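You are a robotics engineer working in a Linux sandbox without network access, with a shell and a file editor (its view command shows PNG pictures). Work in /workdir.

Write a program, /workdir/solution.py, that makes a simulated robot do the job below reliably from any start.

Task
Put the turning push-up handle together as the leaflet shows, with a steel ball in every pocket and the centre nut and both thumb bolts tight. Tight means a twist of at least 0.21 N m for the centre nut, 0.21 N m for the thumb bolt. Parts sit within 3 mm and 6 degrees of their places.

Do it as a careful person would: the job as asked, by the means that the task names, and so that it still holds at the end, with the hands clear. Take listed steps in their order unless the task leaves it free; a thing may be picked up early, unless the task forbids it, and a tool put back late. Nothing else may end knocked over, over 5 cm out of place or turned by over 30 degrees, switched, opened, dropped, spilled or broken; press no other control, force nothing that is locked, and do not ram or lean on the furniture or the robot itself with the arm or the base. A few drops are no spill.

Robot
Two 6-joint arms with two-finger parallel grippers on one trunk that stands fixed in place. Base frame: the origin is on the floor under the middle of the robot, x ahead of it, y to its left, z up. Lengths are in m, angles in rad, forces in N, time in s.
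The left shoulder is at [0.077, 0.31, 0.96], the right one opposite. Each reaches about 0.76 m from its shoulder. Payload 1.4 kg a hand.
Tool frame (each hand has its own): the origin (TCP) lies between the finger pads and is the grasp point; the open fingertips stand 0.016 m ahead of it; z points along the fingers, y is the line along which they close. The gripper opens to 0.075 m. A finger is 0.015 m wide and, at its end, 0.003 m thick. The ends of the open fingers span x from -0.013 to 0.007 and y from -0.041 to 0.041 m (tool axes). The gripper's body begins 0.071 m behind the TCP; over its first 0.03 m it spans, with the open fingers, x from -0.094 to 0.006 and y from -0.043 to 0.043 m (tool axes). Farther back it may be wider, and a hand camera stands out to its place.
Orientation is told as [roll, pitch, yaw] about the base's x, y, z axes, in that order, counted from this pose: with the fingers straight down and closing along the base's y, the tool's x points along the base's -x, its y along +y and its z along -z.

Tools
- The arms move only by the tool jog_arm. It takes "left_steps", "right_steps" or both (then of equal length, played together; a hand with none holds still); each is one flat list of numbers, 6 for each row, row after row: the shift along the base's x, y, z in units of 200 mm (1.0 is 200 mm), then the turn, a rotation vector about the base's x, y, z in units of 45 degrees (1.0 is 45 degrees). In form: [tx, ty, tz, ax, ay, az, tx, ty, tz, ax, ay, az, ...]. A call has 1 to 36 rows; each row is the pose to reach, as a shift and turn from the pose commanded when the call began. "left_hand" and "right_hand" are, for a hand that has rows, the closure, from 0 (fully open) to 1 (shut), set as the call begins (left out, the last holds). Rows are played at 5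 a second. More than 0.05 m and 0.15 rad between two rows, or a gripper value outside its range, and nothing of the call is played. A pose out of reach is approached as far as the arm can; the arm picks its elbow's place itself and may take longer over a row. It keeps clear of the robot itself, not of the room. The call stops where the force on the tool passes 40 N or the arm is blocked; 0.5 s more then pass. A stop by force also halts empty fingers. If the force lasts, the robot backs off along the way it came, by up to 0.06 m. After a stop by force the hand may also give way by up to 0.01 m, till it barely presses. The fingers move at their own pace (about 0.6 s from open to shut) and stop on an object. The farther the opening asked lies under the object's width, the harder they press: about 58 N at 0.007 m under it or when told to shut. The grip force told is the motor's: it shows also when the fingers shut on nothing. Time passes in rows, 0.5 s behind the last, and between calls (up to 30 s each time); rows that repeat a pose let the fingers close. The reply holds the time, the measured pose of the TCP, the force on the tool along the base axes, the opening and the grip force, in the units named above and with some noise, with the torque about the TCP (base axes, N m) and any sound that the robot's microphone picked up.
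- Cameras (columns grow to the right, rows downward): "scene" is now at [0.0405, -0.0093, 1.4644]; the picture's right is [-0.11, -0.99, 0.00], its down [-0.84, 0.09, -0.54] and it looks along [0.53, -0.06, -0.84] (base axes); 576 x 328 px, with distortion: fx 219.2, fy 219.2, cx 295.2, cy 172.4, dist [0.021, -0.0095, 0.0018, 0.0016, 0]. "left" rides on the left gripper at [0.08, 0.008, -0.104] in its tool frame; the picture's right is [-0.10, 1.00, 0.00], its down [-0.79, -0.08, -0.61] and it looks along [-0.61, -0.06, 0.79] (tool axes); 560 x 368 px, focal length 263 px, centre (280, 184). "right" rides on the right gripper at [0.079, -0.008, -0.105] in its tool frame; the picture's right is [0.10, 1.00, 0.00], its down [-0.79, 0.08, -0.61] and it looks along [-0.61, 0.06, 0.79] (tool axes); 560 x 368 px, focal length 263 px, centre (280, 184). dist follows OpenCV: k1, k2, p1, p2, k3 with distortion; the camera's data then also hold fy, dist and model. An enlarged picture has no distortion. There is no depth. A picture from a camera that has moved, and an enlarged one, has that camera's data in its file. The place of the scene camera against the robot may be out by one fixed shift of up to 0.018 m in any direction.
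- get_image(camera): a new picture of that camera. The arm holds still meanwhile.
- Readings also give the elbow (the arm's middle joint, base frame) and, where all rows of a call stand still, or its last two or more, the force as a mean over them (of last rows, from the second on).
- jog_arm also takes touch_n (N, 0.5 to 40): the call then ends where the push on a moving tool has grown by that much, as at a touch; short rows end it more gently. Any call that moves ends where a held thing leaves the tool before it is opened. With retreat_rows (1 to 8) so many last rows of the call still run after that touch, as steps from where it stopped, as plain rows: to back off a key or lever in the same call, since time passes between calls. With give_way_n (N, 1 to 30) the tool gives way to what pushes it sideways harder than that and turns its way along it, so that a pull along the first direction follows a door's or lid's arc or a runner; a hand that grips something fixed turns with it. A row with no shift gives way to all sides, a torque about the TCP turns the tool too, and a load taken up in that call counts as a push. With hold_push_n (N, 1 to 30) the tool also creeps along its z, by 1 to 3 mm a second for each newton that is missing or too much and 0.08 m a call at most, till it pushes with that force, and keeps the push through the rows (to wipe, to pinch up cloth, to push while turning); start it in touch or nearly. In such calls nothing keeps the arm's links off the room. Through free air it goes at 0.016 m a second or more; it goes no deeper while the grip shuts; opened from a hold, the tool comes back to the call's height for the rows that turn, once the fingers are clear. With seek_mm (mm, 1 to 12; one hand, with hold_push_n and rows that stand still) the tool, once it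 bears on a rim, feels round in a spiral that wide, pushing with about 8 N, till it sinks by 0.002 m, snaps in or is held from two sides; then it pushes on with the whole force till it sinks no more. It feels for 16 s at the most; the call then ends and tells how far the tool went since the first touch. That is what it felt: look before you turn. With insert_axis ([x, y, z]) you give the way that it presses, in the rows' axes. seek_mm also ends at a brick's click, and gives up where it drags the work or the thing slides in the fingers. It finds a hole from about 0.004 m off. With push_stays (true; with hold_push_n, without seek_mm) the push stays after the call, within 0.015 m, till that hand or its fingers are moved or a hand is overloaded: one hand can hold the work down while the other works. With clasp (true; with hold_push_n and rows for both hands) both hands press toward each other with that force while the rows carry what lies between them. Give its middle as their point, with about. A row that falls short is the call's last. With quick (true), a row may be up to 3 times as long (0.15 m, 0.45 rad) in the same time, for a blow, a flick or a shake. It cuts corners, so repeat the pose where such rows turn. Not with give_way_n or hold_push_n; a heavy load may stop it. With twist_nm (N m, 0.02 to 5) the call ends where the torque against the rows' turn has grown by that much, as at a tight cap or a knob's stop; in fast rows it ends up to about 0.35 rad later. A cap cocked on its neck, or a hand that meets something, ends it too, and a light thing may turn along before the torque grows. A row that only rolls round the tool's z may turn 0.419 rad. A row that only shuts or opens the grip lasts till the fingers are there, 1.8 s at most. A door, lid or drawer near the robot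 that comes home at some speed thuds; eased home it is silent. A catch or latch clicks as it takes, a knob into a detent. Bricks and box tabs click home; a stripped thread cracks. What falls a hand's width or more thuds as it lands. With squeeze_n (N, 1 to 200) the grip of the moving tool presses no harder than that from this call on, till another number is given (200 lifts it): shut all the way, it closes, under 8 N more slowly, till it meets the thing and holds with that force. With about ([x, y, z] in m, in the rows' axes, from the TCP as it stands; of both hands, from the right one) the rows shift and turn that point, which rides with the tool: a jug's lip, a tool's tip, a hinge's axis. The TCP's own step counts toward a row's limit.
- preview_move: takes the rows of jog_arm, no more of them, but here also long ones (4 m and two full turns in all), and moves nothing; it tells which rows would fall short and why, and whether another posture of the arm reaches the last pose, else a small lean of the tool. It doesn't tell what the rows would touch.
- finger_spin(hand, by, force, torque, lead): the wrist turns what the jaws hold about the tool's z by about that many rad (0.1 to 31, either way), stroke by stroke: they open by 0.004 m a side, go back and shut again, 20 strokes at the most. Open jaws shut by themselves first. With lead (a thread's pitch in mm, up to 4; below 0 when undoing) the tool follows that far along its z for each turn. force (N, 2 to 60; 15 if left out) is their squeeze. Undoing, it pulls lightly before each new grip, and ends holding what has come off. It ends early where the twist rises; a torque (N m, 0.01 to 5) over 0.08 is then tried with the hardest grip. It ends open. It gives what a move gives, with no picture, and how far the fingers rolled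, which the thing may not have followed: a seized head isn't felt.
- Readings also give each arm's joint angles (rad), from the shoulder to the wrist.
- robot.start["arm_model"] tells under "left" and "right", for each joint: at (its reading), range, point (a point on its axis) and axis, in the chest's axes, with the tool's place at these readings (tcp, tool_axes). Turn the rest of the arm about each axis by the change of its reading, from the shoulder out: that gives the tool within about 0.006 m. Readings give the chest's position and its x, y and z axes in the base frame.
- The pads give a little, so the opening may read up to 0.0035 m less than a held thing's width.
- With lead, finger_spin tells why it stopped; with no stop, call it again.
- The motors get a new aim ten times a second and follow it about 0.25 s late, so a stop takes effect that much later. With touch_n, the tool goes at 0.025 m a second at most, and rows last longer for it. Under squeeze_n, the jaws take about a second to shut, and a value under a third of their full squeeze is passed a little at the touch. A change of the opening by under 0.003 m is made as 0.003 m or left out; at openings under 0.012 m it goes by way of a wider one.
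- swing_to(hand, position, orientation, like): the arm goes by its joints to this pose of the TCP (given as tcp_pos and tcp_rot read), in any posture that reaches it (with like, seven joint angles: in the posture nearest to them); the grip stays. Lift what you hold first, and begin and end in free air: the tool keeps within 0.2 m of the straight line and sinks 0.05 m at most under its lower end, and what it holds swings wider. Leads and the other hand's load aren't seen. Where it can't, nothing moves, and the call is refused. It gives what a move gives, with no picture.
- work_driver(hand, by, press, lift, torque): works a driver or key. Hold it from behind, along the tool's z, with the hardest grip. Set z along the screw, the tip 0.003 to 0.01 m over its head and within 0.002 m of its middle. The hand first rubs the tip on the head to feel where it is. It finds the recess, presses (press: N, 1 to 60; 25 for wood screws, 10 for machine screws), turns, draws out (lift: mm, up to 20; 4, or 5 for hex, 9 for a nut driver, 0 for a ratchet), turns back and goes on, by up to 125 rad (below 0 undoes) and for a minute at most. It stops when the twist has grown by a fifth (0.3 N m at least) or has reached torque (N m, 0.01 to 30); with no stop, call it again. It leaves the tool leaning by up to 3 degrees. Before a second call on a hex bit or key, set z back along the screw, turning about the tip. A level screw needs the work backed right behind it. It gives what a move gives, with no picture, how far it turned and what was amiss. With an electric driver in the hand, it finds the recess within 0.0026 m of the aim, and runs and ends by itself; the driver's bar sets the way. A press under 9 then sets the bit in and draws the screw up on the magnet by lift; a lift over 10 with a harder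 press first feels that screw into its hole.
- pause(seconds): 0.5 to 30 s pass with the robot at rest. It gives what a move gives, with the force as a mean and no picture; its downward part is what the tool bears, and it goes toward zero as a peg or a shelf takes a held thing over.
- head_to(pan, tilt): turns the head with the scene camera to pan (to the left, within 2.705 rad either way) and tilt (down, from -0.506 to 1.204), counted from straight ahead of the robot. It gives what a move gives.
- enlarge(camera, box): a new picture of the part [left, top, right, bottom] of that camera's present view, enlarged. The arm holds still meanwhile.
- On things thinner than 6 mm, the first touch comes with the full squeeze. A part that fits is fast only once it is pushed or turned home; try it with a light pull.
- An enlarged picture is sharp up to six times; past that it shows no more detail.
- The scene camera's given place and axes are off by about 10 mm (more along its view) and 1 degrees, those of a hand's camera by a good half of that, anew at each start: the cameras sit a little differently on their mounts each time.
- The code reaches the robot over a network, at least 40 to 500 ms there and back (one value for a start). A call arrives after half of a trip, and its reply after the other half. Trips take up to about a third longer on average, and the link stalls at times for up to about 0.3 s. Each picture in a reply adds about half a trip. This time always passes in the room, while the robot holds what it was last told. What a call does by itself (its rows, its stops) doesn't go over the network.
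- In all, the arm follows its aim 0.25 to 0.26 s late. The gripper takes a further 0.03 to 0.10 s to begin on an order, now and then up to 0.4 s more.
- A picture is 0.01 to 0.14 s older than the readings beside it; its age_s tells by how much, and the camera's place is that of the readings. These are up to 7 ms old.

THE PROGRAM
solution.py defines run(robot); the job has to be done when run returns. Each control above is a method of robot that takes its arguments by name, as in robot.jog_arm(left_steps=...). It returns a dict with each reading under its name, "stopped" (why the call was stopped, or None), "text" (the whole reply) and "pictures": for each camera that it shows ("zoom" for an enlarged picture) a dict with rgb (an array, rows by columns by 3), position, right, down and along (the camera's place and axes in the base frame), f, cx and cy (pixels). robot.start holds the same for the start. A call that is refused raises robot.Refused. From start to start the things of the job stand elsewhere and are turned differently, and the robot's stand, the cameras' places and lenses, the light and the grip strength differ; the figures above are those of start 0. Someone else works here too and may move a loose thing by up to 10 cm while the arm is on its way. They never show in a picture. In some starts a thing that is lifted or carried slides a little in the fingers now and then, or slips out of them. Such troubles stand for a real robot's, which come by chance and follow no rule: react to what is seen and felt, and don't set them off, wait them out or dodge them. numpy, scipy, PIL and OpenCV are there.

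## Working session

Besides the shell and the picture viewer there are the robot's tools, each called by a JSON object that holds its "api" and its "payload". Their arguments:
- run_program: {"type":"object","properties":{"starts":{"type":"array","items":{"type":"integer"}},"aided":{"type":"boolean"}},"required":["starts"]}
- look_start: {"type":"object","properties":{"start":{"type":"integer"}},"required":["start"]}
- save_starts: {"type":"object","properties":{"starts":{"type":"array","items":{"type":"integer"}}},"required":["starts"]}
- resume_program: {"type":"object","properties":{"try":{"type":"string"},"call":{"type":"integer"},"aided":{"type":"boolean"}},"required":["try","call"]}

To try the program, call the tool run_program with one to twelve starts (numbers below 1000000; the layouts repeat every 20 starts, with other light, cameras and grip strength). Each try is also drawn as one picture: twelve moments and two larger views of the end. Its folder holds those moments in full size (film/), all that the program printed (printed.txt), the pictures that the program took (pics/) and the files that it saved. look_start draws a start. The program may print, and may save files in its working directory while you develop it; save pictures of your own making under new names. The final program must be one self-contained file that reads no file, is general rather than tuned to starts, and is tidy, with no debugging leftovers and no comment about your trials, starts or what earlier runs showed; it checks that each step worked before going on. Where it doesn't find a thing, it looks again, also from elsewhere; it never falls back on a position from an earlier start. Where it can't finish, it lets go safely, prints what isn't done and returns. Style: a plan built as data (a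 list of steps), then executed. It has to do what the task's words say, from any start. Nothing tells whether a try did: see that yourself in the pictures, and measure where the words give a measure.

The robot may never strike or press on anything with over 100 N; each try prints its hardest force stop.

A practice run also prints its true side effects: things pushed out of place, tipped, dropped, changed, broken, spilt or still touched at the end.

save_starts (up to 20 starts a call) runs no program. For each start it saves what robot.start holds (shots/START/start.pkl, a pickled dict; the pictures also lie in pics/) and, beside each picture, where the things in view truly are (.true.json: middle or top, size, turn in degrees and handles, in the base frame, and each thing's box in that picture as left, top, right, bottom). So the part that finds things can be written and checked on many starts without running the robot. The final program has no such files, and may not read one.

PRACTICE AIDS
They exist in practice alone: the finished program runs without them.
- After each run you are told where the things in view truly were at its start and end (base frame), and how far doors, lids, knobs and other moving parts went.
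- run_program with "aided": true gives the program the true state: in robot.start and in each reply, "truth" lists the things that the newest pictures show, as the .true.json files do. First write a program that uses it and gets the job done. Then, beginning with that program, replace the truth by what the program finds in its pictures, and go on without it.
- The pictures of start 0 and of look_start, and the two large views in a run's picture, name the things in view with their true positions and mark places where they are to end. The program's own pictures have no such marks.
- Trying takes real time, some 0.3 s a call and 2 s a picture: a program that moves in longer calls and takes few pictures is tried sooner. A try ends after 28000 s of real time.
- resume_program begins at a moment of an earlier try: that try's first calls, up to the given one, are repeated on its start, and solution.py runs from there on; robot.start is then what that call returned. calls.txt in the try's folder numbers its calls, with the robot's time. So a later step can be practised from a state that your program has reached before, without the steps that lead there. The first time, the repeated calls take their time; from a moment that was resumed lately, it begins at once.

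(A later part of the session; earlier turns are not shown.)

View /workdir/pics/leaf.png

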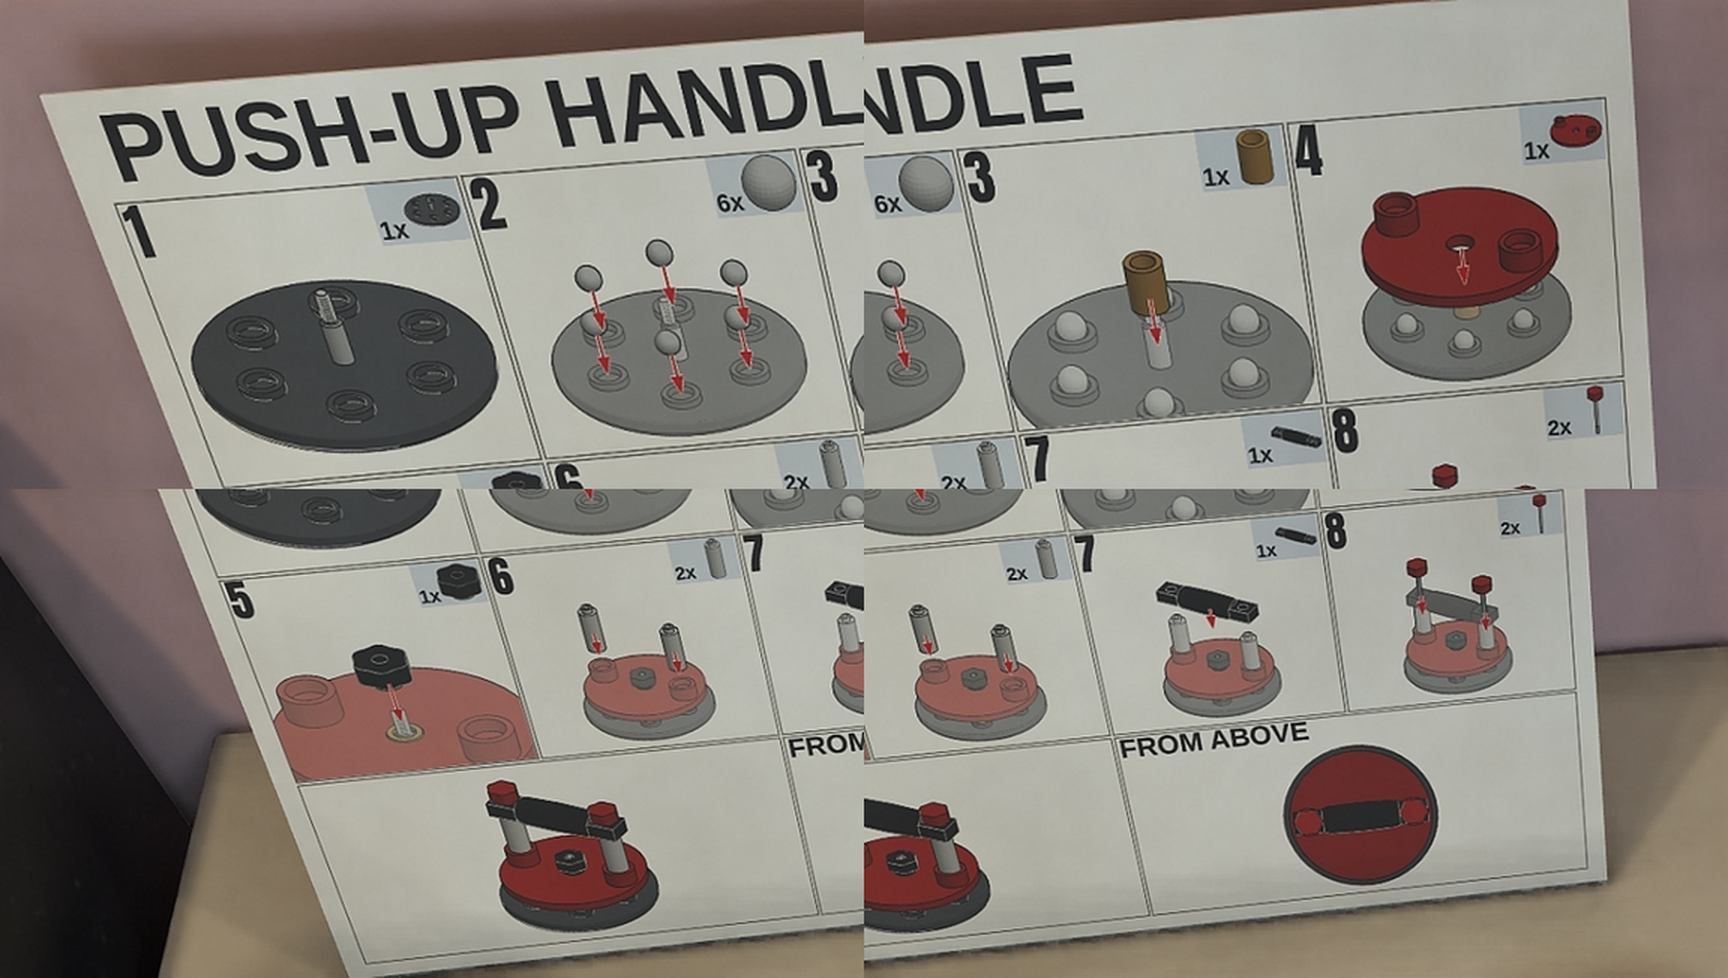

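View /workdir/pics/leaf2.png

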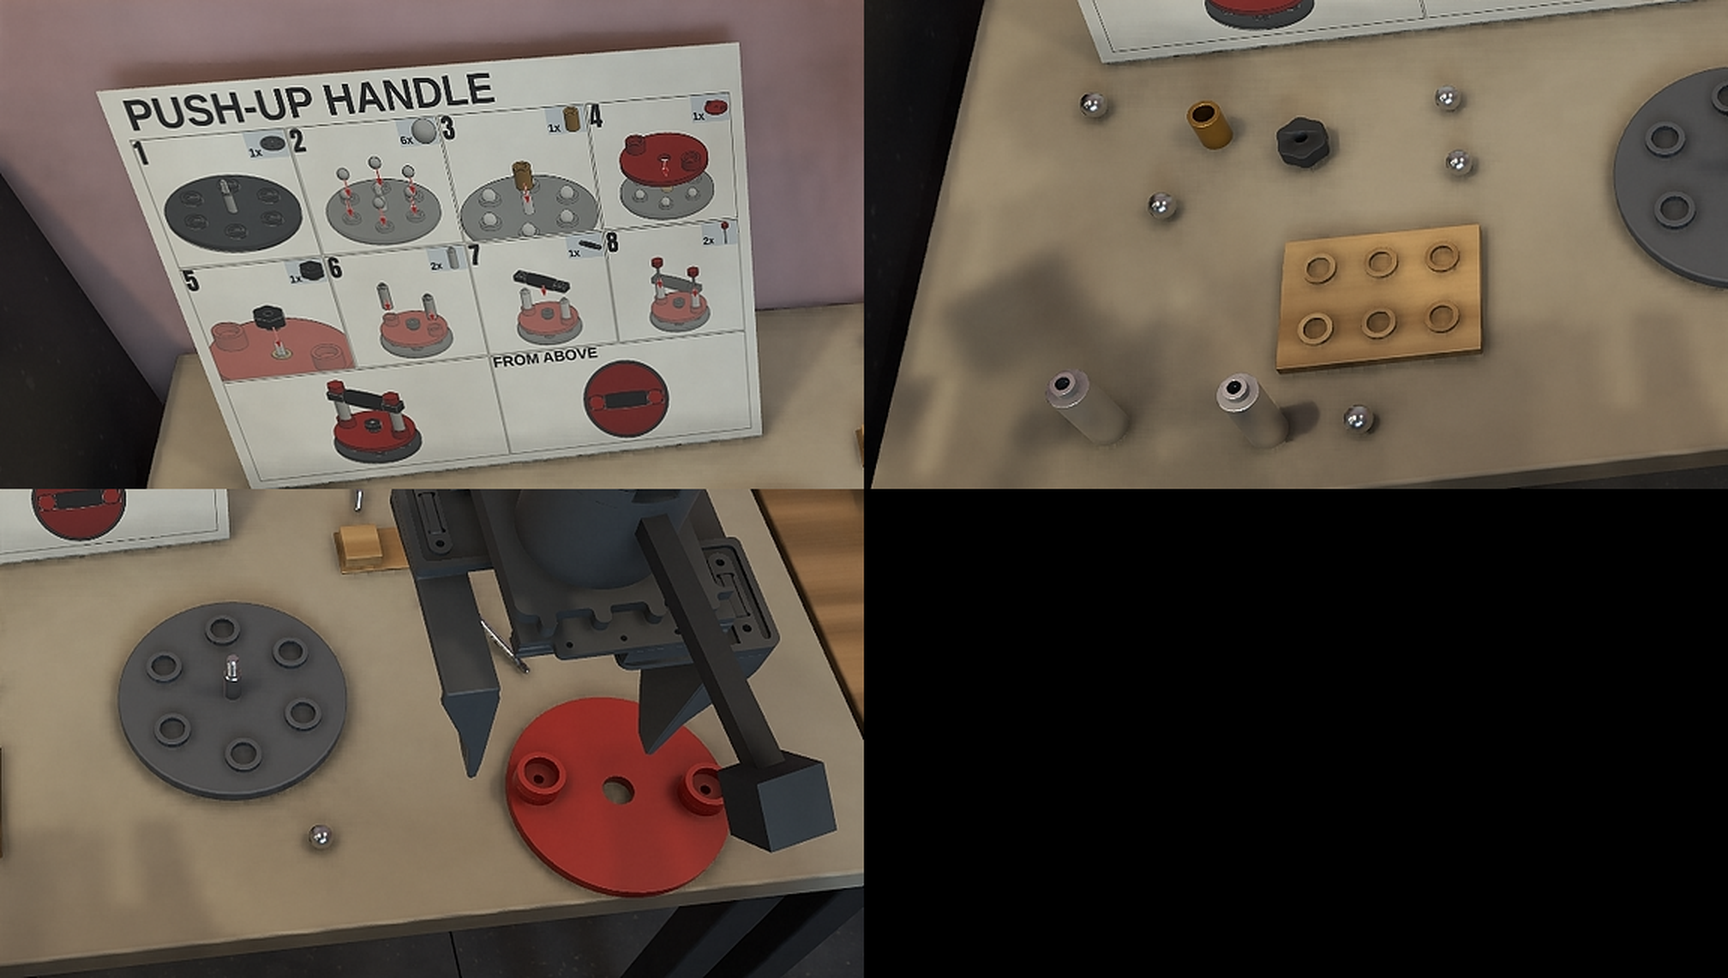

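```bash
cd /workdir && cat > pics/survey.py <<'EOF'
import pickle, json, numpy as np
from PIL import Image
for s in range(20):
    d=pickle.load(open(f'shots/{s}/start.pkl','rb'))
    T={}
    for c in ('scene','left','right'):
        for t in json.load(open(f'shots/{s}/pics/000_{c}.true.json'))['things']:
            T[(t['name'],tuple(t['centre']))]=t
    print('==',s,d['left_tcp_pos'],d['right_tcp_pos'],d['head pan, tilt'],d['chest position'])
    for k,t in sorted(T.items()):
        print('   ',t['name'],t['centre'],t.get('size'),t.get('yaw'),t.get('tilt'),t.get('foot_top_z'))
for p in range(4):
    W=Image.new('RGB',(576*3,328*2))
    for k in range(6):
        s=p*6+k
        if s<20: W.paste(Image.open(f'shots/{s}/pics/000_scene.png'),((k%3)*576,(k//3)*328))
    W.save(f'pics/all{p}.png')
EOF
python3 pics/survey.py | head -130
```

```text
== 0 [0.2681, 0.4513, 1.0124] [0.2849, -0.1738, 1.0258] [-0.106, 1.005] [-0.0001, 0.0001, 0.9599]
    bronze bush [0.564, 0.273, 0.753] [0.02, 0.02, 0.026] -140.0 0 [0.74, 0.766]
    centre nut [0.546, 0.215, 0.748] [0.031, 0.031, 0.017] 9.0 0 [0.74, 0.757]
    grip bar [0.69, -0.342, 0.756] [0.14, 0.033, 0.033] 179.0 0 [0.74, 0.773]
    handle base [0.496, -0.056, 0.767] [0.16, 0.16, 0.054] -178.0 0 [0.74, 0.794]
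    pencil [0.42, 0.7, 0.964] [0.172, 0.008, 0.008] -100.0 0 [0.96, 0.968]
    steel ball [0.358, 0.175, 0.748] [0.016, 0.016, 0.016] 97.0 0 [0.74, 0.756]
    steel ball [0.381, -0.101, 0.748] [0.016, 0.016, 0.016] -12.0 0 [0.74, 0.756]
    steel ball [0.511, 0.298, 0.748] [0.016, 0.016, 0.016] -3.0 0 [0.74, 0.756]
    steel ball [0.523, 0.119, 0.748] [0.016, 0.016, 0.016] -114.0 0 [0.74, 0.756]
    steel ball [0.592, 0.349, 0.748] [0.016, 0.016, 0.016] -9.0 0 [0.74, 0.756]
    thumb bolt [0.535, -0.245, 0.749] [0.029, 0.029, 0.091] -174.0 82 [0.727, 0.771]
    thumb bolt [0.703, -0.183, 0.749] [0.029, 0.029, 0.091] 167.0 82 [0.728, 0.77]
    top accessory chest drawer [0.465, 0.82, 0.863] None None None None
    turning disc [0.393, -0.304, 0.753] [0.148, 0.148, 0.026] -101.0 0 [0.74, 0.766]
    upright [0.359, 0.226, 0.77] [0.022, 0.022, 0.061] -38.0 0 [0.74, 0.801]
    upright [0.372, 0.315, 0.77] [0.022, 0.022, 0.061] -49.0 0 [0.74, 0.801]
== 1 [0.3141, 0.1116, 0.9784] [0.3067, -0.13, 1.0055] [-0.131, 1.056] [0.0, 0.0001, 0.96]
    bronze bush [0.506, 0.313, 0.753] [0.02, 0.02, 0.026] -170.0 0 [0.74, 0.766]
    centre nut [0.369, 0.366, 0.748] [0.031, 0.031, 0.017] -40.0 0 [0.74, 0.757]
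    grip bar [0.651, -0.186, 0.756] [0.14, 0.033, 0.033] -104.0 0 [0.74, 0.773]
    handle base [0.473, 0.017, 0.767] [0.16, 0.16, 0.054] -85.0 0 [0.74, 0.794]
    leaflet [0.659, 0.158, 0.882] [0.42, 0.155, 0.283] -90.0 0 [0.74, 1.023]
    steel ball [0.285, 0.082, 0.748] [0.016, 0.016, 0.016] -141.0 0 [0.74, 0.756]
    steel ball [0.305, 0.221, 0.748] [0.016, 0.016, 0.016] -96.0 0 [0.74, 0.756]
    steel ball [0.308, -0.002, 0.748] [0.016, 0.016, 0.016] -70.0 0 [0.74, 0.756]
    steel ball [0.324, -0.125, 0.748] [0.016, 0.016, 0.016] -92.0 0 [0.74, 0.756]
    steel ball [0.416, 0.362, 0.748] [0.016, 0.016, 0.016] -96.0 0 [0.74, 0.756]
    steel ball [0.469, 0.196, 0.748] [0.016, 0.016, 0.016] -98.0 0 [0.74, 0.756]
    thumb bolt [0.41, -0.312, 0.749] [0.029, 0.029, 0.091] -93.0 82 [0.725, 0.773]
    thumb bolt [0.464, -0.237, 0.749] [0.029, 0.029, 0.091] -33.0 82 [0.727, 0.772]
    turning disc [0.606, -0.437, 0.753] [0.148, 0.148, 0.026] 5.0 0 [0.74, 0.766]
    upright [0.346, 0.136, 0.77] [0.022, 0.022, 0.061] 135.0 0 [0.74, 0.801]
    upright [0.515, 0.17, 0.77] [0.022, 0.022, 0.061] -40.0 0 [0.74, 0.801]
== 2 [0.3363, 0.2104, 0.9573] [0.2906, -0.419, 1.0103] [-0.017, 1.014] [0.0, 0.0002, 0.9599]
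    bronze bush [0.584, 0.081, 0.753] [0.02, 0.02, 0.026] 44.0 0 [0.74, 0.766]
    centre nut [0.528, 0.255, 0.748] [0.031, 0.031, 0.017] 0.0 0 [0.74, 0.757]
    green plug [0.477, -0.541, 0.747] [0.014, 0.014, 0.072] 1.0 90 [0.739, 0.754]
    grip bar [0.575, -0.171, 0.756] [0.14, 0.033, 0.033] 105.0 10 [0.732, 0.78]
    handle base [0.455, 0.057, 0.767] [0.16, 0.16, 0.054] -74.0 0 [0.74, 0.794]
    steel ball [0.352, 0.233, 0.748] [0.016, 0.016, 0.016] 127.0 0 [0.74, 0.756]
    steel ball [0.399, 0.18, 0.748] [0.016, 0.016, 0.016] 175.0 0 [0.74, 0.756]
    steel ball [0.47, 0.503, 0.748] [0.016, 0.016, 0.016] -82.0 0 [0.74, 0.756]
    steel ball [0.525, 0.211, 0.748] [0.016, 0.016, 0.016] -28.0 0 [0.74, 0.756]
    steel ball [0.594, 0.238, 0.748] [0.016, 0.016, 0.016] 42.0 0 [0.74, 0.756]
    thumb bolt [0.487, -0.33, 0.749] [0.029, 0.029, 0.091] -100.0 82 [0.725, 0.773]
    thumb bolt [0.721, -0.068, 0.749] [0.029, 0.029, 0.091] -22.0 82 [0.728, 0.77]
    turning disc [0.43, -0.138, 0.753] [0.148, 0.148, 0.026] -87.0 0 [0.74, 0.766]
    upright [0.44, 0.398, 0.77] [0.022, 0.022, 0.061] -174.0 0 [0.74, 0.801]
    upright [0.47, 0.439, 0.77] [0.022, 0.022, 0.061] -94.0 0 [0.74, 0.801]
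    yellow plug [0.405, -0.511, 0.747] [0.014, 0.014, 0.072] 1.0 90 [0.739, 0.754]
== 3 [0.3067, 0.3305, 0.956] [0.2719, 0.033, 0.9558] [0.333, 1.112] [-0.0001, 0.0001, 0.9601]
    bronze bush [0.21, 0.368, 0.753] [0.02, 0.02, 0.026] 129.0 0 [0.74, 0.766]
    centre nut [0.375, 0.258, 0.748] [0.031, 0.031, 0.017] -149.0 0 [0.74, 0.757]
    grip bar [0.47, -0.075, 0.762] [0.14, 0.033, 0.033] -90.0 0 [0.745, 0.778]
    handle base [0.368, 0.129, 0.767] [0.16, 0.16, 0.054] -90.0 0 [0.74, 0.794]
    leaflet [0.561, 0.275, 0.882] [0.42, 0.155, 0.283] -91.0 0 [0.74, 1.023]
    steel ball [0.249, 0.176, 0.748] [0.016, 0.016, 0.016] 32.0 0 [0.74, 0.756]
    steel ball [0.251, 0.435, 0.748] [0.016, 0.016, 0.016] 105.0 0 [0.74, 0.756]
    steel ball [0.298, 0.262, 0.756] [0.016, 0.016, 0.016] 84.0 0 [0.748, 0.764]
    steel ball [0.312, 0.465, 0.748] [0.016, 0.016, 0.016] 2.0 0 [0.74, 0.756]
    steel ball [0.4, 0.377, 0.748] [0.016, 0.016, 0.016] -120.0 0 [0.74, 0.756]
    steel ball [0.419, 0.322, 0.748] [0.016, 0.016, 0.016] -3.0 0 [0.74, 0.756]
    thumb bolt [0.528, -0.226, 0.749] [0.029, 0.029, 0.091] 12.0 82 [0.723, 0.776]
    thumb bolt [0.563, -0.086, 0.749] [0.029, 0.029, 0.091] -9.0 82 [0.727, 0.772]
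    turning disc [0.292, -0.083, 0.753] [0.148, 0.148, 0.026] -123.0 0 [0.74, 0.766]
    upright [0.267, 0.538, 0.77] [0.022, 0.022, 0.061] -157.0 0 [0.74, 0.801]
    upright [0.425, 0.447, 0.77] [0.022, 0.022, 0.061] 93.0 0 [0.74, 0.801]
== 4 [0.2584, 0.2999, 0.9916] [0.3125, -0.3599, 0.9548] [0.169, 1.08] [0.0001, -0.0, 0.9601]
    bronze bush [0.331, 0.032, 0.753] [0.02, 0.02, 0.026] 89.0 0 [0.74, 0.766]
    centre nut [0.419, 0.376, 0.748] [0.031, 0.031, 0.017] -76.0 0 [0.74, 0.757]
    grip bar [0.625, -0.036, 0.756] [0.14, 0.033, 0.033] 179.0 45 [0.732, 0.781]
    handle base [0.458, 0.072, 0.767] [0.16, 0.16, 0.054] -89.0 0 [0.74, 0.794]
    steel ball [0.3, 0.223, 0.748] [0.016, 0.016, 0.016] 115.0 0 [0.74, 0.756]
    steel ball [0.368, 0.405, 0.748] [0.016, 0.016, 0.016] 80.0 0 [0.74, 0.756]
    steel ball [0.383, 0.478, 0.748] [0.016, 0.016, 0.016] -5.0 0 [0.74, 0.756]
    steel ball [0.4, 0.445, 0.748] [0.016, 0.016, 0.016] 85.0 0 [0.74, 0.756]
    steel ball [0.467, 0.223, 0.748] [0.016, 0.016, 0.016] 162.0 0 [0.74, 0.756]
    steel ball [0.535, 0.186, 0.748] [0.016, 0.016, 0.016] -158.0 0 [0.74, 0.756]
    thumb bolt [0.499, -0.229, 0.749] [0.029, 0.029, 0.091] -146.0 82 [0.726, 0.773]
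    thumb bolt [0.509, -0.111, 0.749] [0.029, 0.029, 0.091] -68.0 82 [0.723, 0.776]
    turning disc [0.379, -0.15, 0.753] [0.148, 0.148, 0.026] -167.0 0 [0.74, 0.766]
    upright [0.309, 0.152, 0.77] [0.022, 0.022, 0.061] 103.0 0 [0.74, 0.801]
    upright [0.521, 0.382, 0.77] [0.022, 0.022, 0.061] 96.0 0 [0.74, 0.801]
    yellow plug [0.355, -0.511, 0.747] [0.014, 0.014, 0.072] 1.0 90 [0.739, 0.754]
== 5 [0.3149, 0.378, 0.9566] [0.2713, -0.018, 0.9857] [0.248, 1.051] [0.0001, -0.0001, 0.9599]
    bronze bush [0.353, 0.204, 0.753] [0.02, 0.02, 0.026] 7.0 0 [0.74, 0.766]
    centre nut [0.464, 0.424, 0.748] [0.031, 0.031, 0.017] 142.0 0 [0.74, 0.757]
    grip bar [0.57, -0.075, 0.762] [0.14, 0.033, 0.033] -90.0 0 [0.745, 0.778]
    handle base [0.48, 0.125, 0.767] [0.16, 0.16, 0.054] -90.0 0 [0.74, 0.794]
    leaflet [0.654, 0.265, 0.882] [0.42, 0.155, 0.283] -90.0 0 [0.74, 1.023]
    steel ball [0.305, 0.092, 0.748] [0.016, 0.016, 0.016] -60.0 0 [0.74, 0.756]
    steel ball [0.35, 0.124, 0.748] [0.016, 0.016, 0.016] -32.0 0 [0.74, 0.756]
    steel ball [0.407, 0.017, 0.748] [0.016, 0.016, 0.016] -102.0 0 [0.74, 0.756]
    steel ball [0.483, 0.254, 0.748] [0.016, 0.016, 0.016] -52.0 0 [0.74, 0.756]
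    steel ball [0.506, 0.364, 0.748] [0.016, 0.016, 0.016] -176.0 0 [0.74, 0.756]
    steel ball [0.517, 0.491, 0.748] [0.016, 0.016, 0.016] -18.0 0 [0.74, 0.756]
    thumb bolt [0.657, -0.108, 0.749] [0.029, 0.029, 0.091] 9.0 82 [0.724, 0.775]
    thumb bolt [0.673, -0.004, 0.749] [0.029, 0.029, 0.091] -11.0 82 [0.724, 0.775]
    turning disc [0.395, -0.13, 0.753] [0.148, 0.148, 0.026] -95.0 0 [0.74, 0.766]
    upright [0.309, 0.204, 0.77] [0.022, 0.022, 0.061] 19.0 0 [0.74, 0.801]
    upright [0.385, 0.46, 0.77] [0.022, 0.022, 0.061] 99.0 0 [0.74, 0.801]
== 6 [0.2835, 0.4262, 0.9569] [0.3391, -0.1997, 0.978] [-0.176, 0.895] [0.0002, -0.0, 0.9601]
    bronze bush [0.356, 0.08, 0.753] [0.02, 0.02, 0.026] 154.0 0 [0.74, 0.766]
    centre nut [0.563, 0.182, 0.748] [0.031, 0.031, 0.017] -37.0 0 [0.74, 0.757]
    grip bar [0.69, -0.385, 0.756] [0.14, 0.033, 0.033] 31.0 0 [0.74, 0.773]
    handle base [0.495, -0.081, 0.767] [0.16, 0.16, 0.054] -95.0 0 [0.74, 0.794]
    pencil [0.42, 0.65, 0.964] [0.172, 0.008, 0.008] -100.0 0 [0.96, 0.968]
    steel ball [0.35, -0.048, 0.748] [0.016, 0.016, 0.016] -103.0 0 [0.74, 0.756]
    steel ball [0.422, -0.235, 0.748] [0.016, 0.016, 0.016] -154.0 0 [0.74, 0.756]
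    steel ball [0.468, -0.195, 0.748] [0.016, 0.016, 0.016] 164.0 0 [0.74, 0.756]
    steel ball [0.509, 0.217, 0.748] [0.016, 0.016, 0.016] -172.0 0 [0.74, 0.756]
    steel ball [0.555, 0.044, 0.748] [0.016, 0.016, 0.016] -72.0 0 [0.74, 0.756]
    steel ball [0.555, 0.097, 0.748] [0.016, 0.016, 0.016] 20.0 0 [0.74, 0.756]
    thumb bolt [0.529, -0.252, 0.749] [0.029, 0.029, 0.091] -53.0 82 [0.725, 0.773]
    thumb bolt [0.69, -0.505, 0.749] [0.029, 0.029, 0.091] 1.0 81 [0.725, 0.773]
    turning disc [0.424, -0.45, 0.753] [0.148, 0.148, 0.026] 61.0 0 [0.74, 0.766]
    upright [0.43, 0.302, 0.77] [0.022, 0.022, 0.061] -71.0 0 [0.74, 0.801]
    upright [0.508, 0.068, 0.77] [0.022, 0.022, 0.061] -164.0 0 [0.74, 0.801]
== 7 [0.2461, 0.3372, 0.956] [0.3128, -0.3583, 0.9551] [0.241, 1.108] [-0.0001, -0.0, 0.96]
    bronze bush [0.281, 0.178, 0.753] [0.02, 0.02, 0.026] -100.0 0 [0.74, 0.766]
    centre nut [0.416, 0.487, 0.748] [0.031, 0.031, 0.017] -71.0 0 [0.74, 0.757]
    grip bar [0.596, -0.149, 0.756] [0.14, 0.033, 0.033] -38.0 0 [0.74, 0.773]
    handle base [0.416, 0.116, 0.767] [0.16, 0.16, 0.054] -86.0 0 [0.74, 0.794]
    steel ball [0.28, 0.045, 0.748] [0.016, 0.016, 0.016] -142.0 0 [0.74, 0.756]
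    steel ball [0.333, 0.275, 0.756] [0.016, 0.016, 0.016] -145.0 0 [0.748, 0.764]
    steel ball [0.35, 0.437, 0.748] [0.016, 0.016, 0.016] 130.0 0 [0.74, 0.756]
    steel ball [0.432, 0.268, 0.748] [0.016, 0.016, 0.016] -80.0 0 [0.74, 0.756]
    steel ball [0.433, 0.388, 0.748] [0.016, 0.016, 0.016] 173.0 0 [0.74, 0.756]
    steel ball [0.479, 0.318, 0.748] [0.016, 0.016, 0.016] 116.0 0 [0.74, 0.756]Traceback (most recent call last):
  File "/workdir/pics/survey.py", line 9, in <module>
    print('==',s,d['left_tcp_pos'],d['right_tcp_pos'],d['head pan, tilt'],d['chest position'])
    ~~~~~^^^^^^^^^^^^^^^^^^^^^^^^^^^^^^^^^^^^^^^^^^^^^^^^^^^^^^^^^^^^^^^^^^^^^^^^^^^^^^^^^^^^^
BrokenPipeError: [Errno 32] Broken pipe
```

View /workdir/pics/all0.png

```text
The path /workdir/pics/all0.png does not exist. Please provide a valid path.
```

View /workdir/pics/all1.png

```text
The path /workdir/pics/all1.png does not exist. Please provide a valid path.
```

```bash
cd /workdir && python3 pics/survey.py > pics/survey.txt; grep -E "grip bar|base|disc|leaflet|thumb" pics/survey.txt | awk '{$1=$1};1' | sort | cut -c1-90; grep -vE "grip bar|base|disc|leaflet|thumb|ball|upright|nut|bush|==" pics/survey.txt | sort | uniq -c; grep -E "ball" pics/survey.txt | grep -c 0.764;  grep -E "upright|nut|bush" pics/survey.txt | awk '{print $1,$(NF-2),$(NF-1),$NF}' | sort | uniq -c
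```

```text
grip bar [0.395, -0.436, 0.756] [0.14, 0.033, 0.033] -61.0 0 [0.74, 0.773]
grip bar [0.451, -0.372, 0.756] [0.14, 0.033, 0.033] 174.0 0 [0.74, 0.773]
grip bar [0.47, -0.075, 0.762] [0.14, 0.033, 0.033] -90.0 0 [0.745, 0.778]
grip bar [0.57, -0.075, 0.762] [0.14, 0.033, 0.033] -90.0 0 [0.745, 0.778]
grip bar [0.57, -0.275, 0.762] [0.14, 0.033, 0.033] -90.0 0 [0.745, 0.778]
grip bar [0.575, -0.171, 0.756] [0.14, 0.033, 0.033] 105.0 10 [0.732, 0.78]
grip bar [0.596, -0.149, 0.756] [0.14, 0.033, 0.033] -38.0 0 [0.74, 0.773]
grip bar [0.625, -0.036, 0.756] [0.14, 0.033, 0.033] 179.0 45 [0.732, 0.781]
grip bar [0.63, -0.032, 0.757] [0.14, 0.033, 0.033] -18.0 6 [0.734, 0.781]
grip bar [0.644, -0.286, 0.756] [0.14, 0.033, 0.033] 84.0 0 [0.74, 0.773]
grip bar [0.651, -0.186, 0.756] [0.14, 0.033, 0.033] -104.0 0 [0.74, 0.773]
grip bar [0.653, -0.262, 0.756] [0.14, 0.033, 0.033] 82.0 0 [0.74, 0.773]
grip bar [0.66, -0.289, 0.756] [0.14, 0.033, 0.033] -61.0 0 [0.74, 0.773]
grip bar [0.686, -0.277, 0.756] [0.14, 0.033, 0.033] -115.0 0 [0.74, 0.773]
grip bar [0.69, -0.342, 0.756] [0.14, 0.033, 0.033] 179.0 0 [0.74, 0.773]
grip bar [0.69, -0.385, 0.756] [0.14, 0.033, 0.033] 31.0 0 [0.74, 0.773]
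grip bar [0.691, -0.225, 0.756] [0.14, 0.033, 0.033] -125.0 0 [0.74, 0.773]
grip bar [0.702, -0.014, 0.756] [0.14, 0.033, 0.033] -168.0 0 [0.74, 0.773]
handle base [0.368, 0.129, 0.767] [0.16, 0.16, 0.054] -90.0 0 [0.74, 0.794]
handle base [0.416, 0.116, 0.767] [0.16, 0.16, 0.054] -86.0 0 [0.74, 0.794]
handle base [0.442, 0.117, 0.767] [0.16, 0.16, 0.054] -100.0 0 [0.74, 0.794]
handle base [0.454, -0.061, 0.767] [0.16, 0.16, 0.054] -90.0 0 [0.74, 0.794]
handle base [0.455, 0.057, 0.767] [0.16, 0.16, 0.054] -74.0 0 [0.74, 0.794]
handle base [0.458, 0.072, 0.767] [0.16, 0.16, 0.054] -89.0 0 [0.74, 0.794]
handle base [0.461, -0.063, 0.767] [0.16, 0.16, 0.054] -87.0 0 [0.74, 0.794]
handle base [0.471, -0.042, 0.767] [0.16, 0.16, 0.054] -7.0 0 [0.74, 0.794]
handle base [0.473, 0.017, 0.767] [0.16, 0.16, 0.054] -85.0 0 [0.74, 0.794]
handle base [0.474, 0.041, 0.767] [0.16, 0.16, 0.054] 19.0 0 [0.74, 0.794]
handle base [0.478, -0.099, 0.767] [0.16, 0.16, 0.054] -91.0 0 [0.74, 0.794]
handle base [0.48, -0.025, 0.767] [0.16, 0.16, 0.054] -90.0 0 [0.74, 0.794]
handle base [0.48, 0.075, 0.767] [0.16, 0.16, 0.054] -90.0 0 [0.74, 0.794]
handle base [0.48, 0.125, 0.767] [0.16, 0.16, 0.054] -90.0 0 [0.74, 0.794]
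handle base [0.495, -0.081, 0.767] [0.16, 0.16, 0.054] -95.0 0 [0.74, 0.794]
handle base [0.495, 0.04, 0.767] [0.16, 0.16, 0.054] 110.0 0 [0.74, 0.794]
handle base [0.496, -0.056, 0.767] [0.16, 0.16, 0.054] -178.0 0 [0.74, 0.794]
handle base [0.519, 0.073, 0.767] [0.16, 0.16, 0.054] -91.0 0 [0.74, 0.794]
handle base [0.53, 0.125, 0.767] [0.16, 0.16, 0.054] -90.0 0 [0.74, 0.794]
handle base [0.531, 0.071, 0.767] [0.16, 0.16, 0.054] 133.0 0 [0.74, 0.794]
leaflet [0.561, 0.275, 0.882] [0.42, 0.155, 0.283] -91.0 0 [0.74, 1.023]
leaflet [0.654, 0.115, 0.882] [0.42, 0.155, 0.283] -90.0 0 [0.74, 1.023]
leaflet [0.654, 0.265, 0.882] [0.42, 0.155, 0.283] -90.0 0 [0.74, 1.023]
leaflet [0.659, 0.158, 0.882] [0.42, 0.155, 0.283] -90.0 0 [0.74, 1.023]
leaflet [0.704, 0.261, 0.882] [0.42, 0.155, 0.283] -93.0 0 [0.74, 1.023]
thumb bolt [0.316, -0.257, 0.749] [0.029, 0.029, 0.091] -85.0 82 [0.727, 0.772]
thumb bolt [0.371, -0.441, 0.749] [0.029, 0.029, 0.091] -49.0 82 [0.726, 0.773]
thumb bolt [0.41, -0.312, 0.749] [0.029, 0.029, 0.091] -93.0 82 [0.725, 0.773]
thumb bolt [0.437, -0.357, 0.749] [0.029, 0.029, 0.091] -113.0 82 [0.728, 0.77]
thumb bolt [0.464, -0.237, 0.749] [0.029, 0.029, 0.091] -33.0 82 [0.727, 0.772]
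thumb bolt [0.48, -0.345, 0.749] [0.029, 0.029, 0.091] -52.0 82 [0.727, 0.772]
thumb bolt [0.487, -0.33, 0.749] [0.029, 0.029, 0.091] -100.0 82 [0.725, 0.773]
thumb bolt [0.499, -0.229, 0.749] [0.029, 0.029, 0.091] -146.0 82 [0.726, 0.773]
thumb bolt [0.499, -0.28, 0.749] [0.029, 0.029, 0.091] 146.0 82 [0.728, 0.77]
thumb bolt [0.509, -0.111, 0.749] [0.029, 0.029, 0.091] -68.0 82 [0.723, 0.776]
thumb bolt [0.521, -0.236, 0.753] [0.029, 0.029, 0.091] -128.0 88 [0.737, 0.769]
thumb bolt [0.528, -0.226, 0.749] [0.029, 0.029, 0.091] 12.0 82 [0.723, 0.776]
thumb bolt [0.529, -0.165, 0.749] [0.029, 0.029, 0.091] 139.0 82 [0.728, 0.77]
thumb bolt [0.529, -0.252, 0.749] [0.029, 0.029, 0.091] -53.0 82 [0.725, 0.773]
thumb bolt [0.532, -0.328, 0.749] [0.029, 0.029, 0.091] 141.0 82 [0.728, 0.77]
thumb bolt [0.534, -0.217, 0.749] [0.029, 0.029, 0.091] 139.0 82 [0.728, 0.77]
thumb bolt [0.535, -0.245, 0.749] [0.029, 0.029, 0.091] -174.0 82 [0.727, 0.771]
thumb bolt [0.543, -0.442, 0.752] [0.029, 0.029, 0.091] 70.0 85 [0.733, 0.77]
thumb bolt [0.552, -0.341, 0.749] [0.029, 0.029, 0.091] -86.0 82 [0.725, 0.773]
thumb bolt [0.563, -0.086, 0.749] [0.029, 0.029, 0.091] -9.0 82 [0.727, 0.772]
thumb bolt [0.568, -0.265, 0.749] [0.029, 0.029, 0.091] -49.0 82 [0.724, 0.775]
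thumb bolt [0.593, -0.339, 0.749] [0.029, 0.029, 0.091] -136.0 82 [0.727, 0.772]
thumb bolt [0.595, -0.166, 0.756] [0.029, 0.029, 0.091] -56.0 92 [0.74, 0.772]
thumb bolt [0.607, -0.155, 0.749] [0.029, 0.029, 0.091] 20.0 82 [0.724, 0.774]
thumb bolt [0.622, -0.425, 0.749] [0.029, 0.029, 0.091] -27.0 82 [0.724, 0.775]
thumb bolt [0.649, -0.14, 0.756] [0.029, 0.029, 0.091] -67.0 92 [0.74, 0.772]
thumb bolt [0.651, -0.241, 0.749] [0.029, 0.029, 0.091] -61.0 82 [0.725, 0.773]
thumb bolt [0.657, -0.108, 0.749] [0.029, 0.029, 0.091] 9.0 82 [0.724, 0.775]
thumb bolt [0.662, -0.102, 0.751] [0.029, 0.029, 0.091] 120.0 84 [0.731, 0.77]
thumb bolt [0.662, -0.422, 0.749] [0.029, 0.029, 0.091] -56.0 82 [0.728, 0.77]
thumb bolt [0.665, -0.147, 0.749] [0.029, 0.029, 0.091] 5.0 82 [0.726, 0.773]
thumb bolt [0.665, -0.224, 0.749] [0.029, 0.029, 0.091] 164.0 82 [0.728, 0.77]
thumb bolt [0.671, -0.32, 0.749] [0.029, 0.029, 0.091] -16.0 82 [0.728, 0.77]
thumb bolt [0.673, -0.004, 0.749] [0.029, 0.029, 0.091] -11.0 82 [0.724, 0.775]
thumb bolt [0.69, -0.505, 0.749] [0.029, 0.029, 0.091] 1.0 81 [0.725, 0.773]
thumb bolt [0.696, -0.291, 0.749] [0.029, 0.029, 0.091] -23.0 82 [0.725, 0.773]
thumb bolt [0.703, -0.183, 0.749] [0.029, 0.029, 0.091] 167.0 82 [0.728, 0.77]
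thumb bolt [0.712, -0.019, 0.749] [0.029, 0.029, 0.091] -126.0 82 [0.723, 0.776]
thumb bolt [0.718, -0.175, 0.749] [0.029, 0.029, 0.091] -102.0 82 [0.724, 0.775]
thumb bolt [0.721, -0.068, 0.749] [0.029, 0.029, 0.091] -22.0 82 [0.728, 0.77]
turning disc [0.292, -0.083, 0.753] [0.148, 0.148, 0.026] -123.0 0 [0.74, 0.766]
turning disc [0.331, -0.091, 0.753] [0.148, 0.148, 0.026] -89.0 0 [0.74, 0.766]
turning disc [0.377, -0.262, 0.753] [0.148, 0.148, 0.026] 4.0 0 [0.74, 0.766]
turning disc [0.379, -0.15, 0.753] [0.148, 0.148, 0.026] -167.0 0 [0.74, 0.766]
turning disc [0.387, -0.225, 0.753] [0.148, 0.148, 0.026] 5.0 0 [0.74, 0.766]
turning disc [0.393, -0.304, 0.753] [0.148, 0.148, 0.026] -101.0 0 [0.74, 0.766]
turning disc [0.395, -0.13, 0.753] [0.148, 0.148, 0.026] -95.0 0 [0.74, 0.766]
turning disc [0.408, -0.085, 0.753] [0.148, 0.148, 0.026] -76.0 0 [0.74, 0.766]
turning disc [0.409, -0.32, 0.753] [0.148, 0.148, 0.026] 20.0 0 [0.74, 0.766]
turning disc [0.422, -0.161, 0.753] [0.148, 0.148, 0.026] -179.0 0 [0.74, 0.766]
turning disc [0.424, -0.267, 0.753] [0.148, 0.148, 0.026] -80.0 0 [0.74, 0.766]
turning disc [0.424, -0.45, 0.753] [0.148, 0.148, 0.026] 61.0 0 [0.74, 0.766]
turning disc [0.43, -0.138, 0.753] [0.148, 0.148, 0.026] -87.0 0 [0.74, 0.766]
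turning disc [0.433, -0.127, 0.753] [0.148, 0.148, 0.026] 78.0 0 [0.74, 0.766]
turning disc [0.436, -0.086, 0.753] [0.148, 0.148, 0.026] 3.0 0 [0.74, 0.766]
turning disc [0.443, -0.234, 0.753] [0.148, 0.148, 0.026] -89.0 0 [0.74, 0.766]
turning disc [0.45, -0.266, 0.753] [0.148, 0.148, 0.026] -3.0 0 [0.74, 0.766]
turning disc [0.472, -0.199, 0.753] [0.148, 0.148, 0.026] -104.0 0 [0.74, 0.766]
turning disc [0.484, -0.193, 0.753] [0.148, 0.148, 0.026] 76.0 0 [0.74, 0.766]
turning disc [0.606, -0.437, 0.753] [0.148, 0.148, 0.026] 5.0 0 [0.74, 0.766]
      1     blue plug [0.463, -0.811, 0.747] [0.014, 0.014, 0.072] 1.0 90 [0.739, 0.754]
      1     blue plug [0.513, -0.611, 0.747] [0.014, 0.014, 0.072] 1.0 90 [0.739, 0.754]
      1     green plug [0.427, -0.541, 0.747] [0.014, 0.014, 0.072] 1.0 90 [0.739, 0.754]
      1     green plug [0.427, -0.691, 0.747] [0.014, 0.014, 0.072] 1.0 90 [0.739, 0.754]
      1     green plug [0.477, -0.491, 0.747] [0.014, 0.014, 0.072] 1.0 90 [0.739, 0.754]
      2     green plug [0.477, -0.541, 0.747] [0.014, 0.014, 0.072] 1.0 90 [0.739, 0.754]
      3     pencil [0.37, 0.65, 0.964] [0.172, 0.008, 0.008] -100.0 0 [0.96, 0.968]
      1     pencil [0.42, 0.65, 0.964] [0.172, 0.008, 0.008] -100.0 0 [0.96, 0.968]
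      2     pencil [0.42, 0.7, 0.964] [0.172, 0.008, 0.008] -100.0 0 [0.96, 0.968]
      1     pencil [0.42, 0.8, 0.964] [0.172, 0.008, 0.008] -100.0 0 [0.96, 0.968]
      1     pencil [0.42, 0.85, 0.964] [0.172, 0.008, 0.008] -100.0 0 [0.96, 0.968]
      1     pencil [0.47, 0.8, 0.964] [0.172, 0.008, 0.008] -100.0 0 [0.96, 0.968]
      1     second accessory chest drawer [0.465, 0.82, 0.755] None None None None
      1     top accessory chest drawer [0.415, 0.77, 0.863] None None None None
      2     top accessory chest drawer [0.465, 0.82, 0.863] None None None None
      1     top accessory chest drawer [0.465, 0.87, 0.863] None None None None
      1     top accessory chest drawer [0.465, 0.92, 0.863] None None None None
      1     top accessory chest drawer [0.465, 0.97, 0.863] None None None None
      1     top accessory chest drawer [0.515, 0.92, 0.863] None None None None
      1     yellow plug [0.305, -0.461, 0.747] [0.014, 0.014, 0.072] 1.0 90 [0.739, 0.754]
      1     yellow plug [0.355, -0.461, 0.747] [0.014, 0.014, 0.072] 1.0 90 [0.739, 0.754]
      2     yellow plug [0.355, -0.511, 0.747] [0.014, 0.014, 0.072] 1.0 90 [0.739, 0.754]
      1     yellow plug [0.355, -0.661, 0.747] [0.014, 0.014, 0.072] 1.0 90 [0.739, 0.754]
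      1     yellow plug [0.405, -0.461, 0.747] [0.014, 0.014, 0.072] 1.0 90 [0.739, 0.754]
      2     yellow plug [0.405, -0.511, 0.747] [0.014, 0.014, 0.072] 1.0 90 [0.739, 0.754]
5
     20 bronze 0 [0.74, 0.766]
     20 centre 0 [0.74, 0.757]
     40 upright 0 [0.74, 0.801]
```

View /workdir/pics/all0.png

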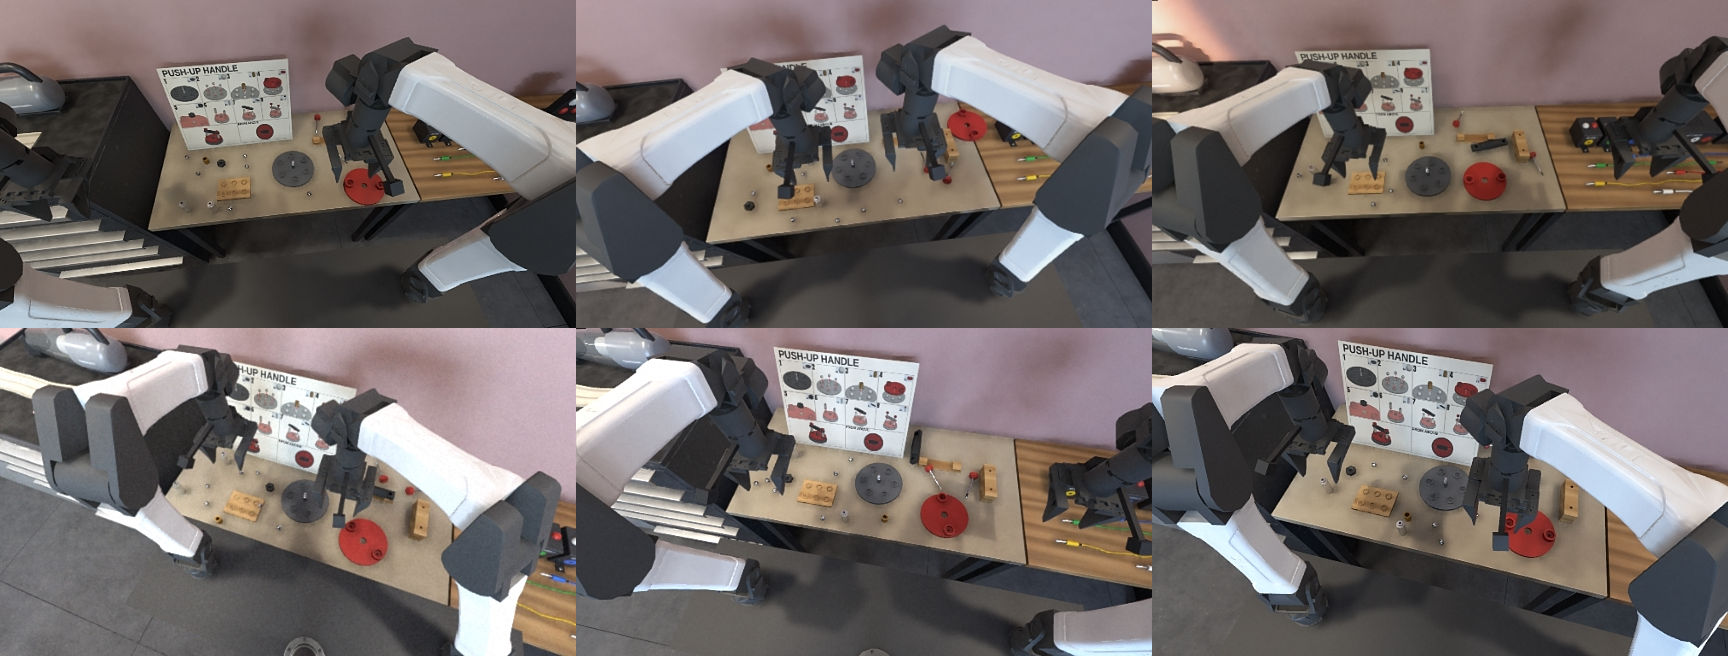

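View /workdir/pics/all1.png

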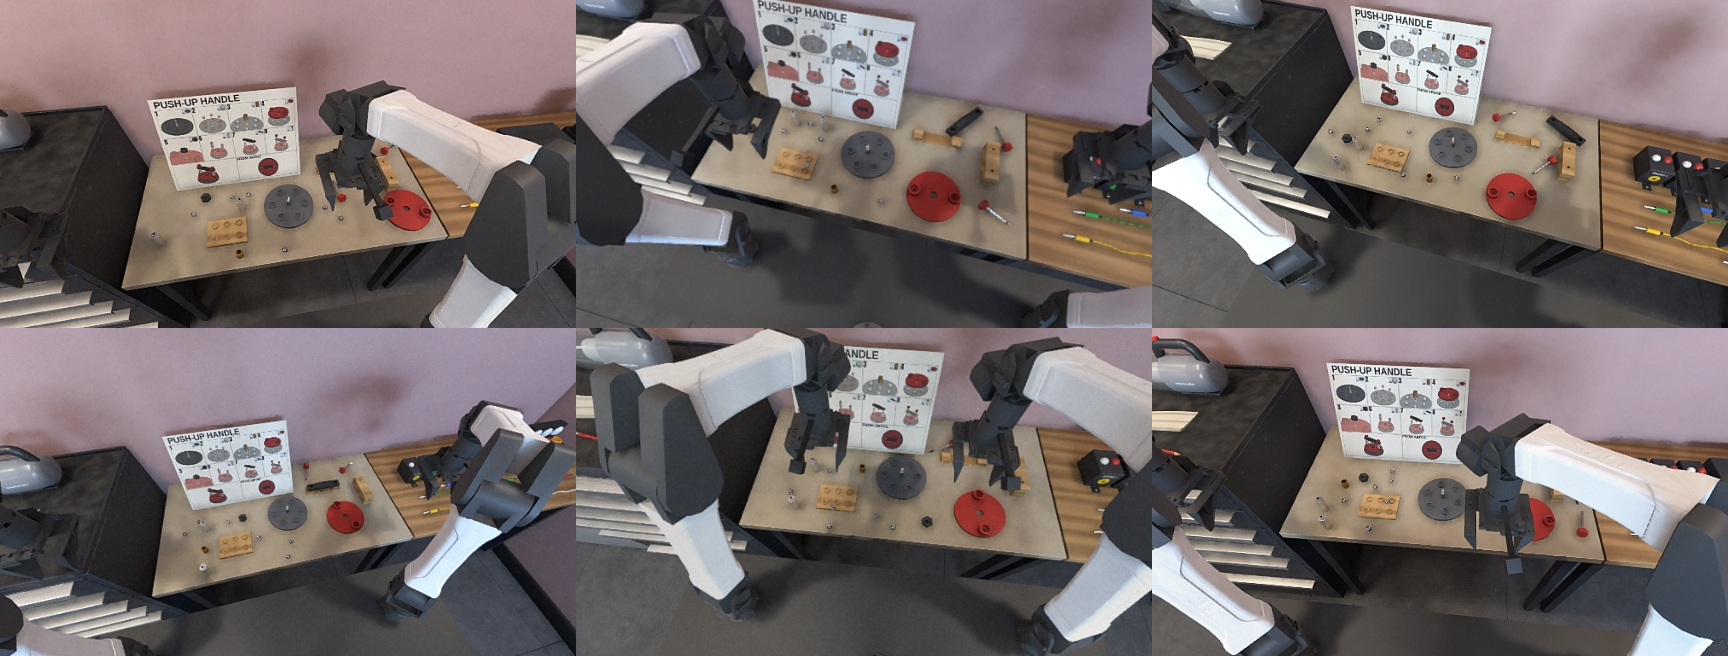

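```bash
mkdir -p /workdir/dev && cd /workdir && cat > solution.py <<'EOF'
import numpy as np, time, os, sys
from scipy.spatial.transform import Rotation as Rot
def run(robot):
    print(os.getcwd(), os.listdir('.'), os.path.exists('/workdir/dev'), os.cpu_count())
    def show(tag,r,h='right'):
        print(tag, r['clock'], r['stopped'], r[h+'_tcp_pos'], r[h+'_tcp_rot'], r[h+'_ft_force'], r[h+'_joint angles'], list(r['pictures']))
    def jog(d,n=1,a=(0,0,0),hold=0,**k):
        rows=[]
        for i in range(1,n+1):
            rows+= list(np.array(d)*i/n/0.2)+list(np.array(a)*i/n/(np.pi/4))
        rows+=rows[-6:]*hold
        return robot.jog_arm(right_steps=[float(x) for x in rows],**k)
    show('start',robot.start)
    t=time.time()
    r=jog([0.1,0,-0.15],8); print(r['text']); show('move',r); print(time.time()-t)
    r=robot.pause(seconds=1); print(r['text']); show('pause',r)
    for ax in range(3):
        for sg in (1,-1):
            for i in range(7):
                d=np.zeros(3); d[ax]=sg*0.002
                r=jog(d); show(f'{ax} {sg}',r)
    print(time.time()-t)
    r=robot.get_image(camera='right'); print(r['text'], r.keys()); print(time.time()-t)
    r=robot.enlarge(camera='right',box=[200,100,360,260]); print(r['text'], r.keys(),{k:v for k,v in r['pictures']['zoom'].items() if k!='rgb'},r['pictures']['zoom']['rgb'].shape); print(time.time()-t)
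    r=robot.preview_move(right_steps=[1,0,0,0,0,0, 2,0,0,0,0,0]); print(r)
    r=jog([0,0,0],1,right_hand=1.0); print(r['text'])
    r=robot.get_image(camera='right')
    r=robot.enlarge(camera='right',box=[210,100,350,192])
    r=robot.head_to(pan=-0.8,tilt=0.9); print(r['text'])
    r=robot.get_image(camera='scene')
EOF
```

```text
(no output)
```

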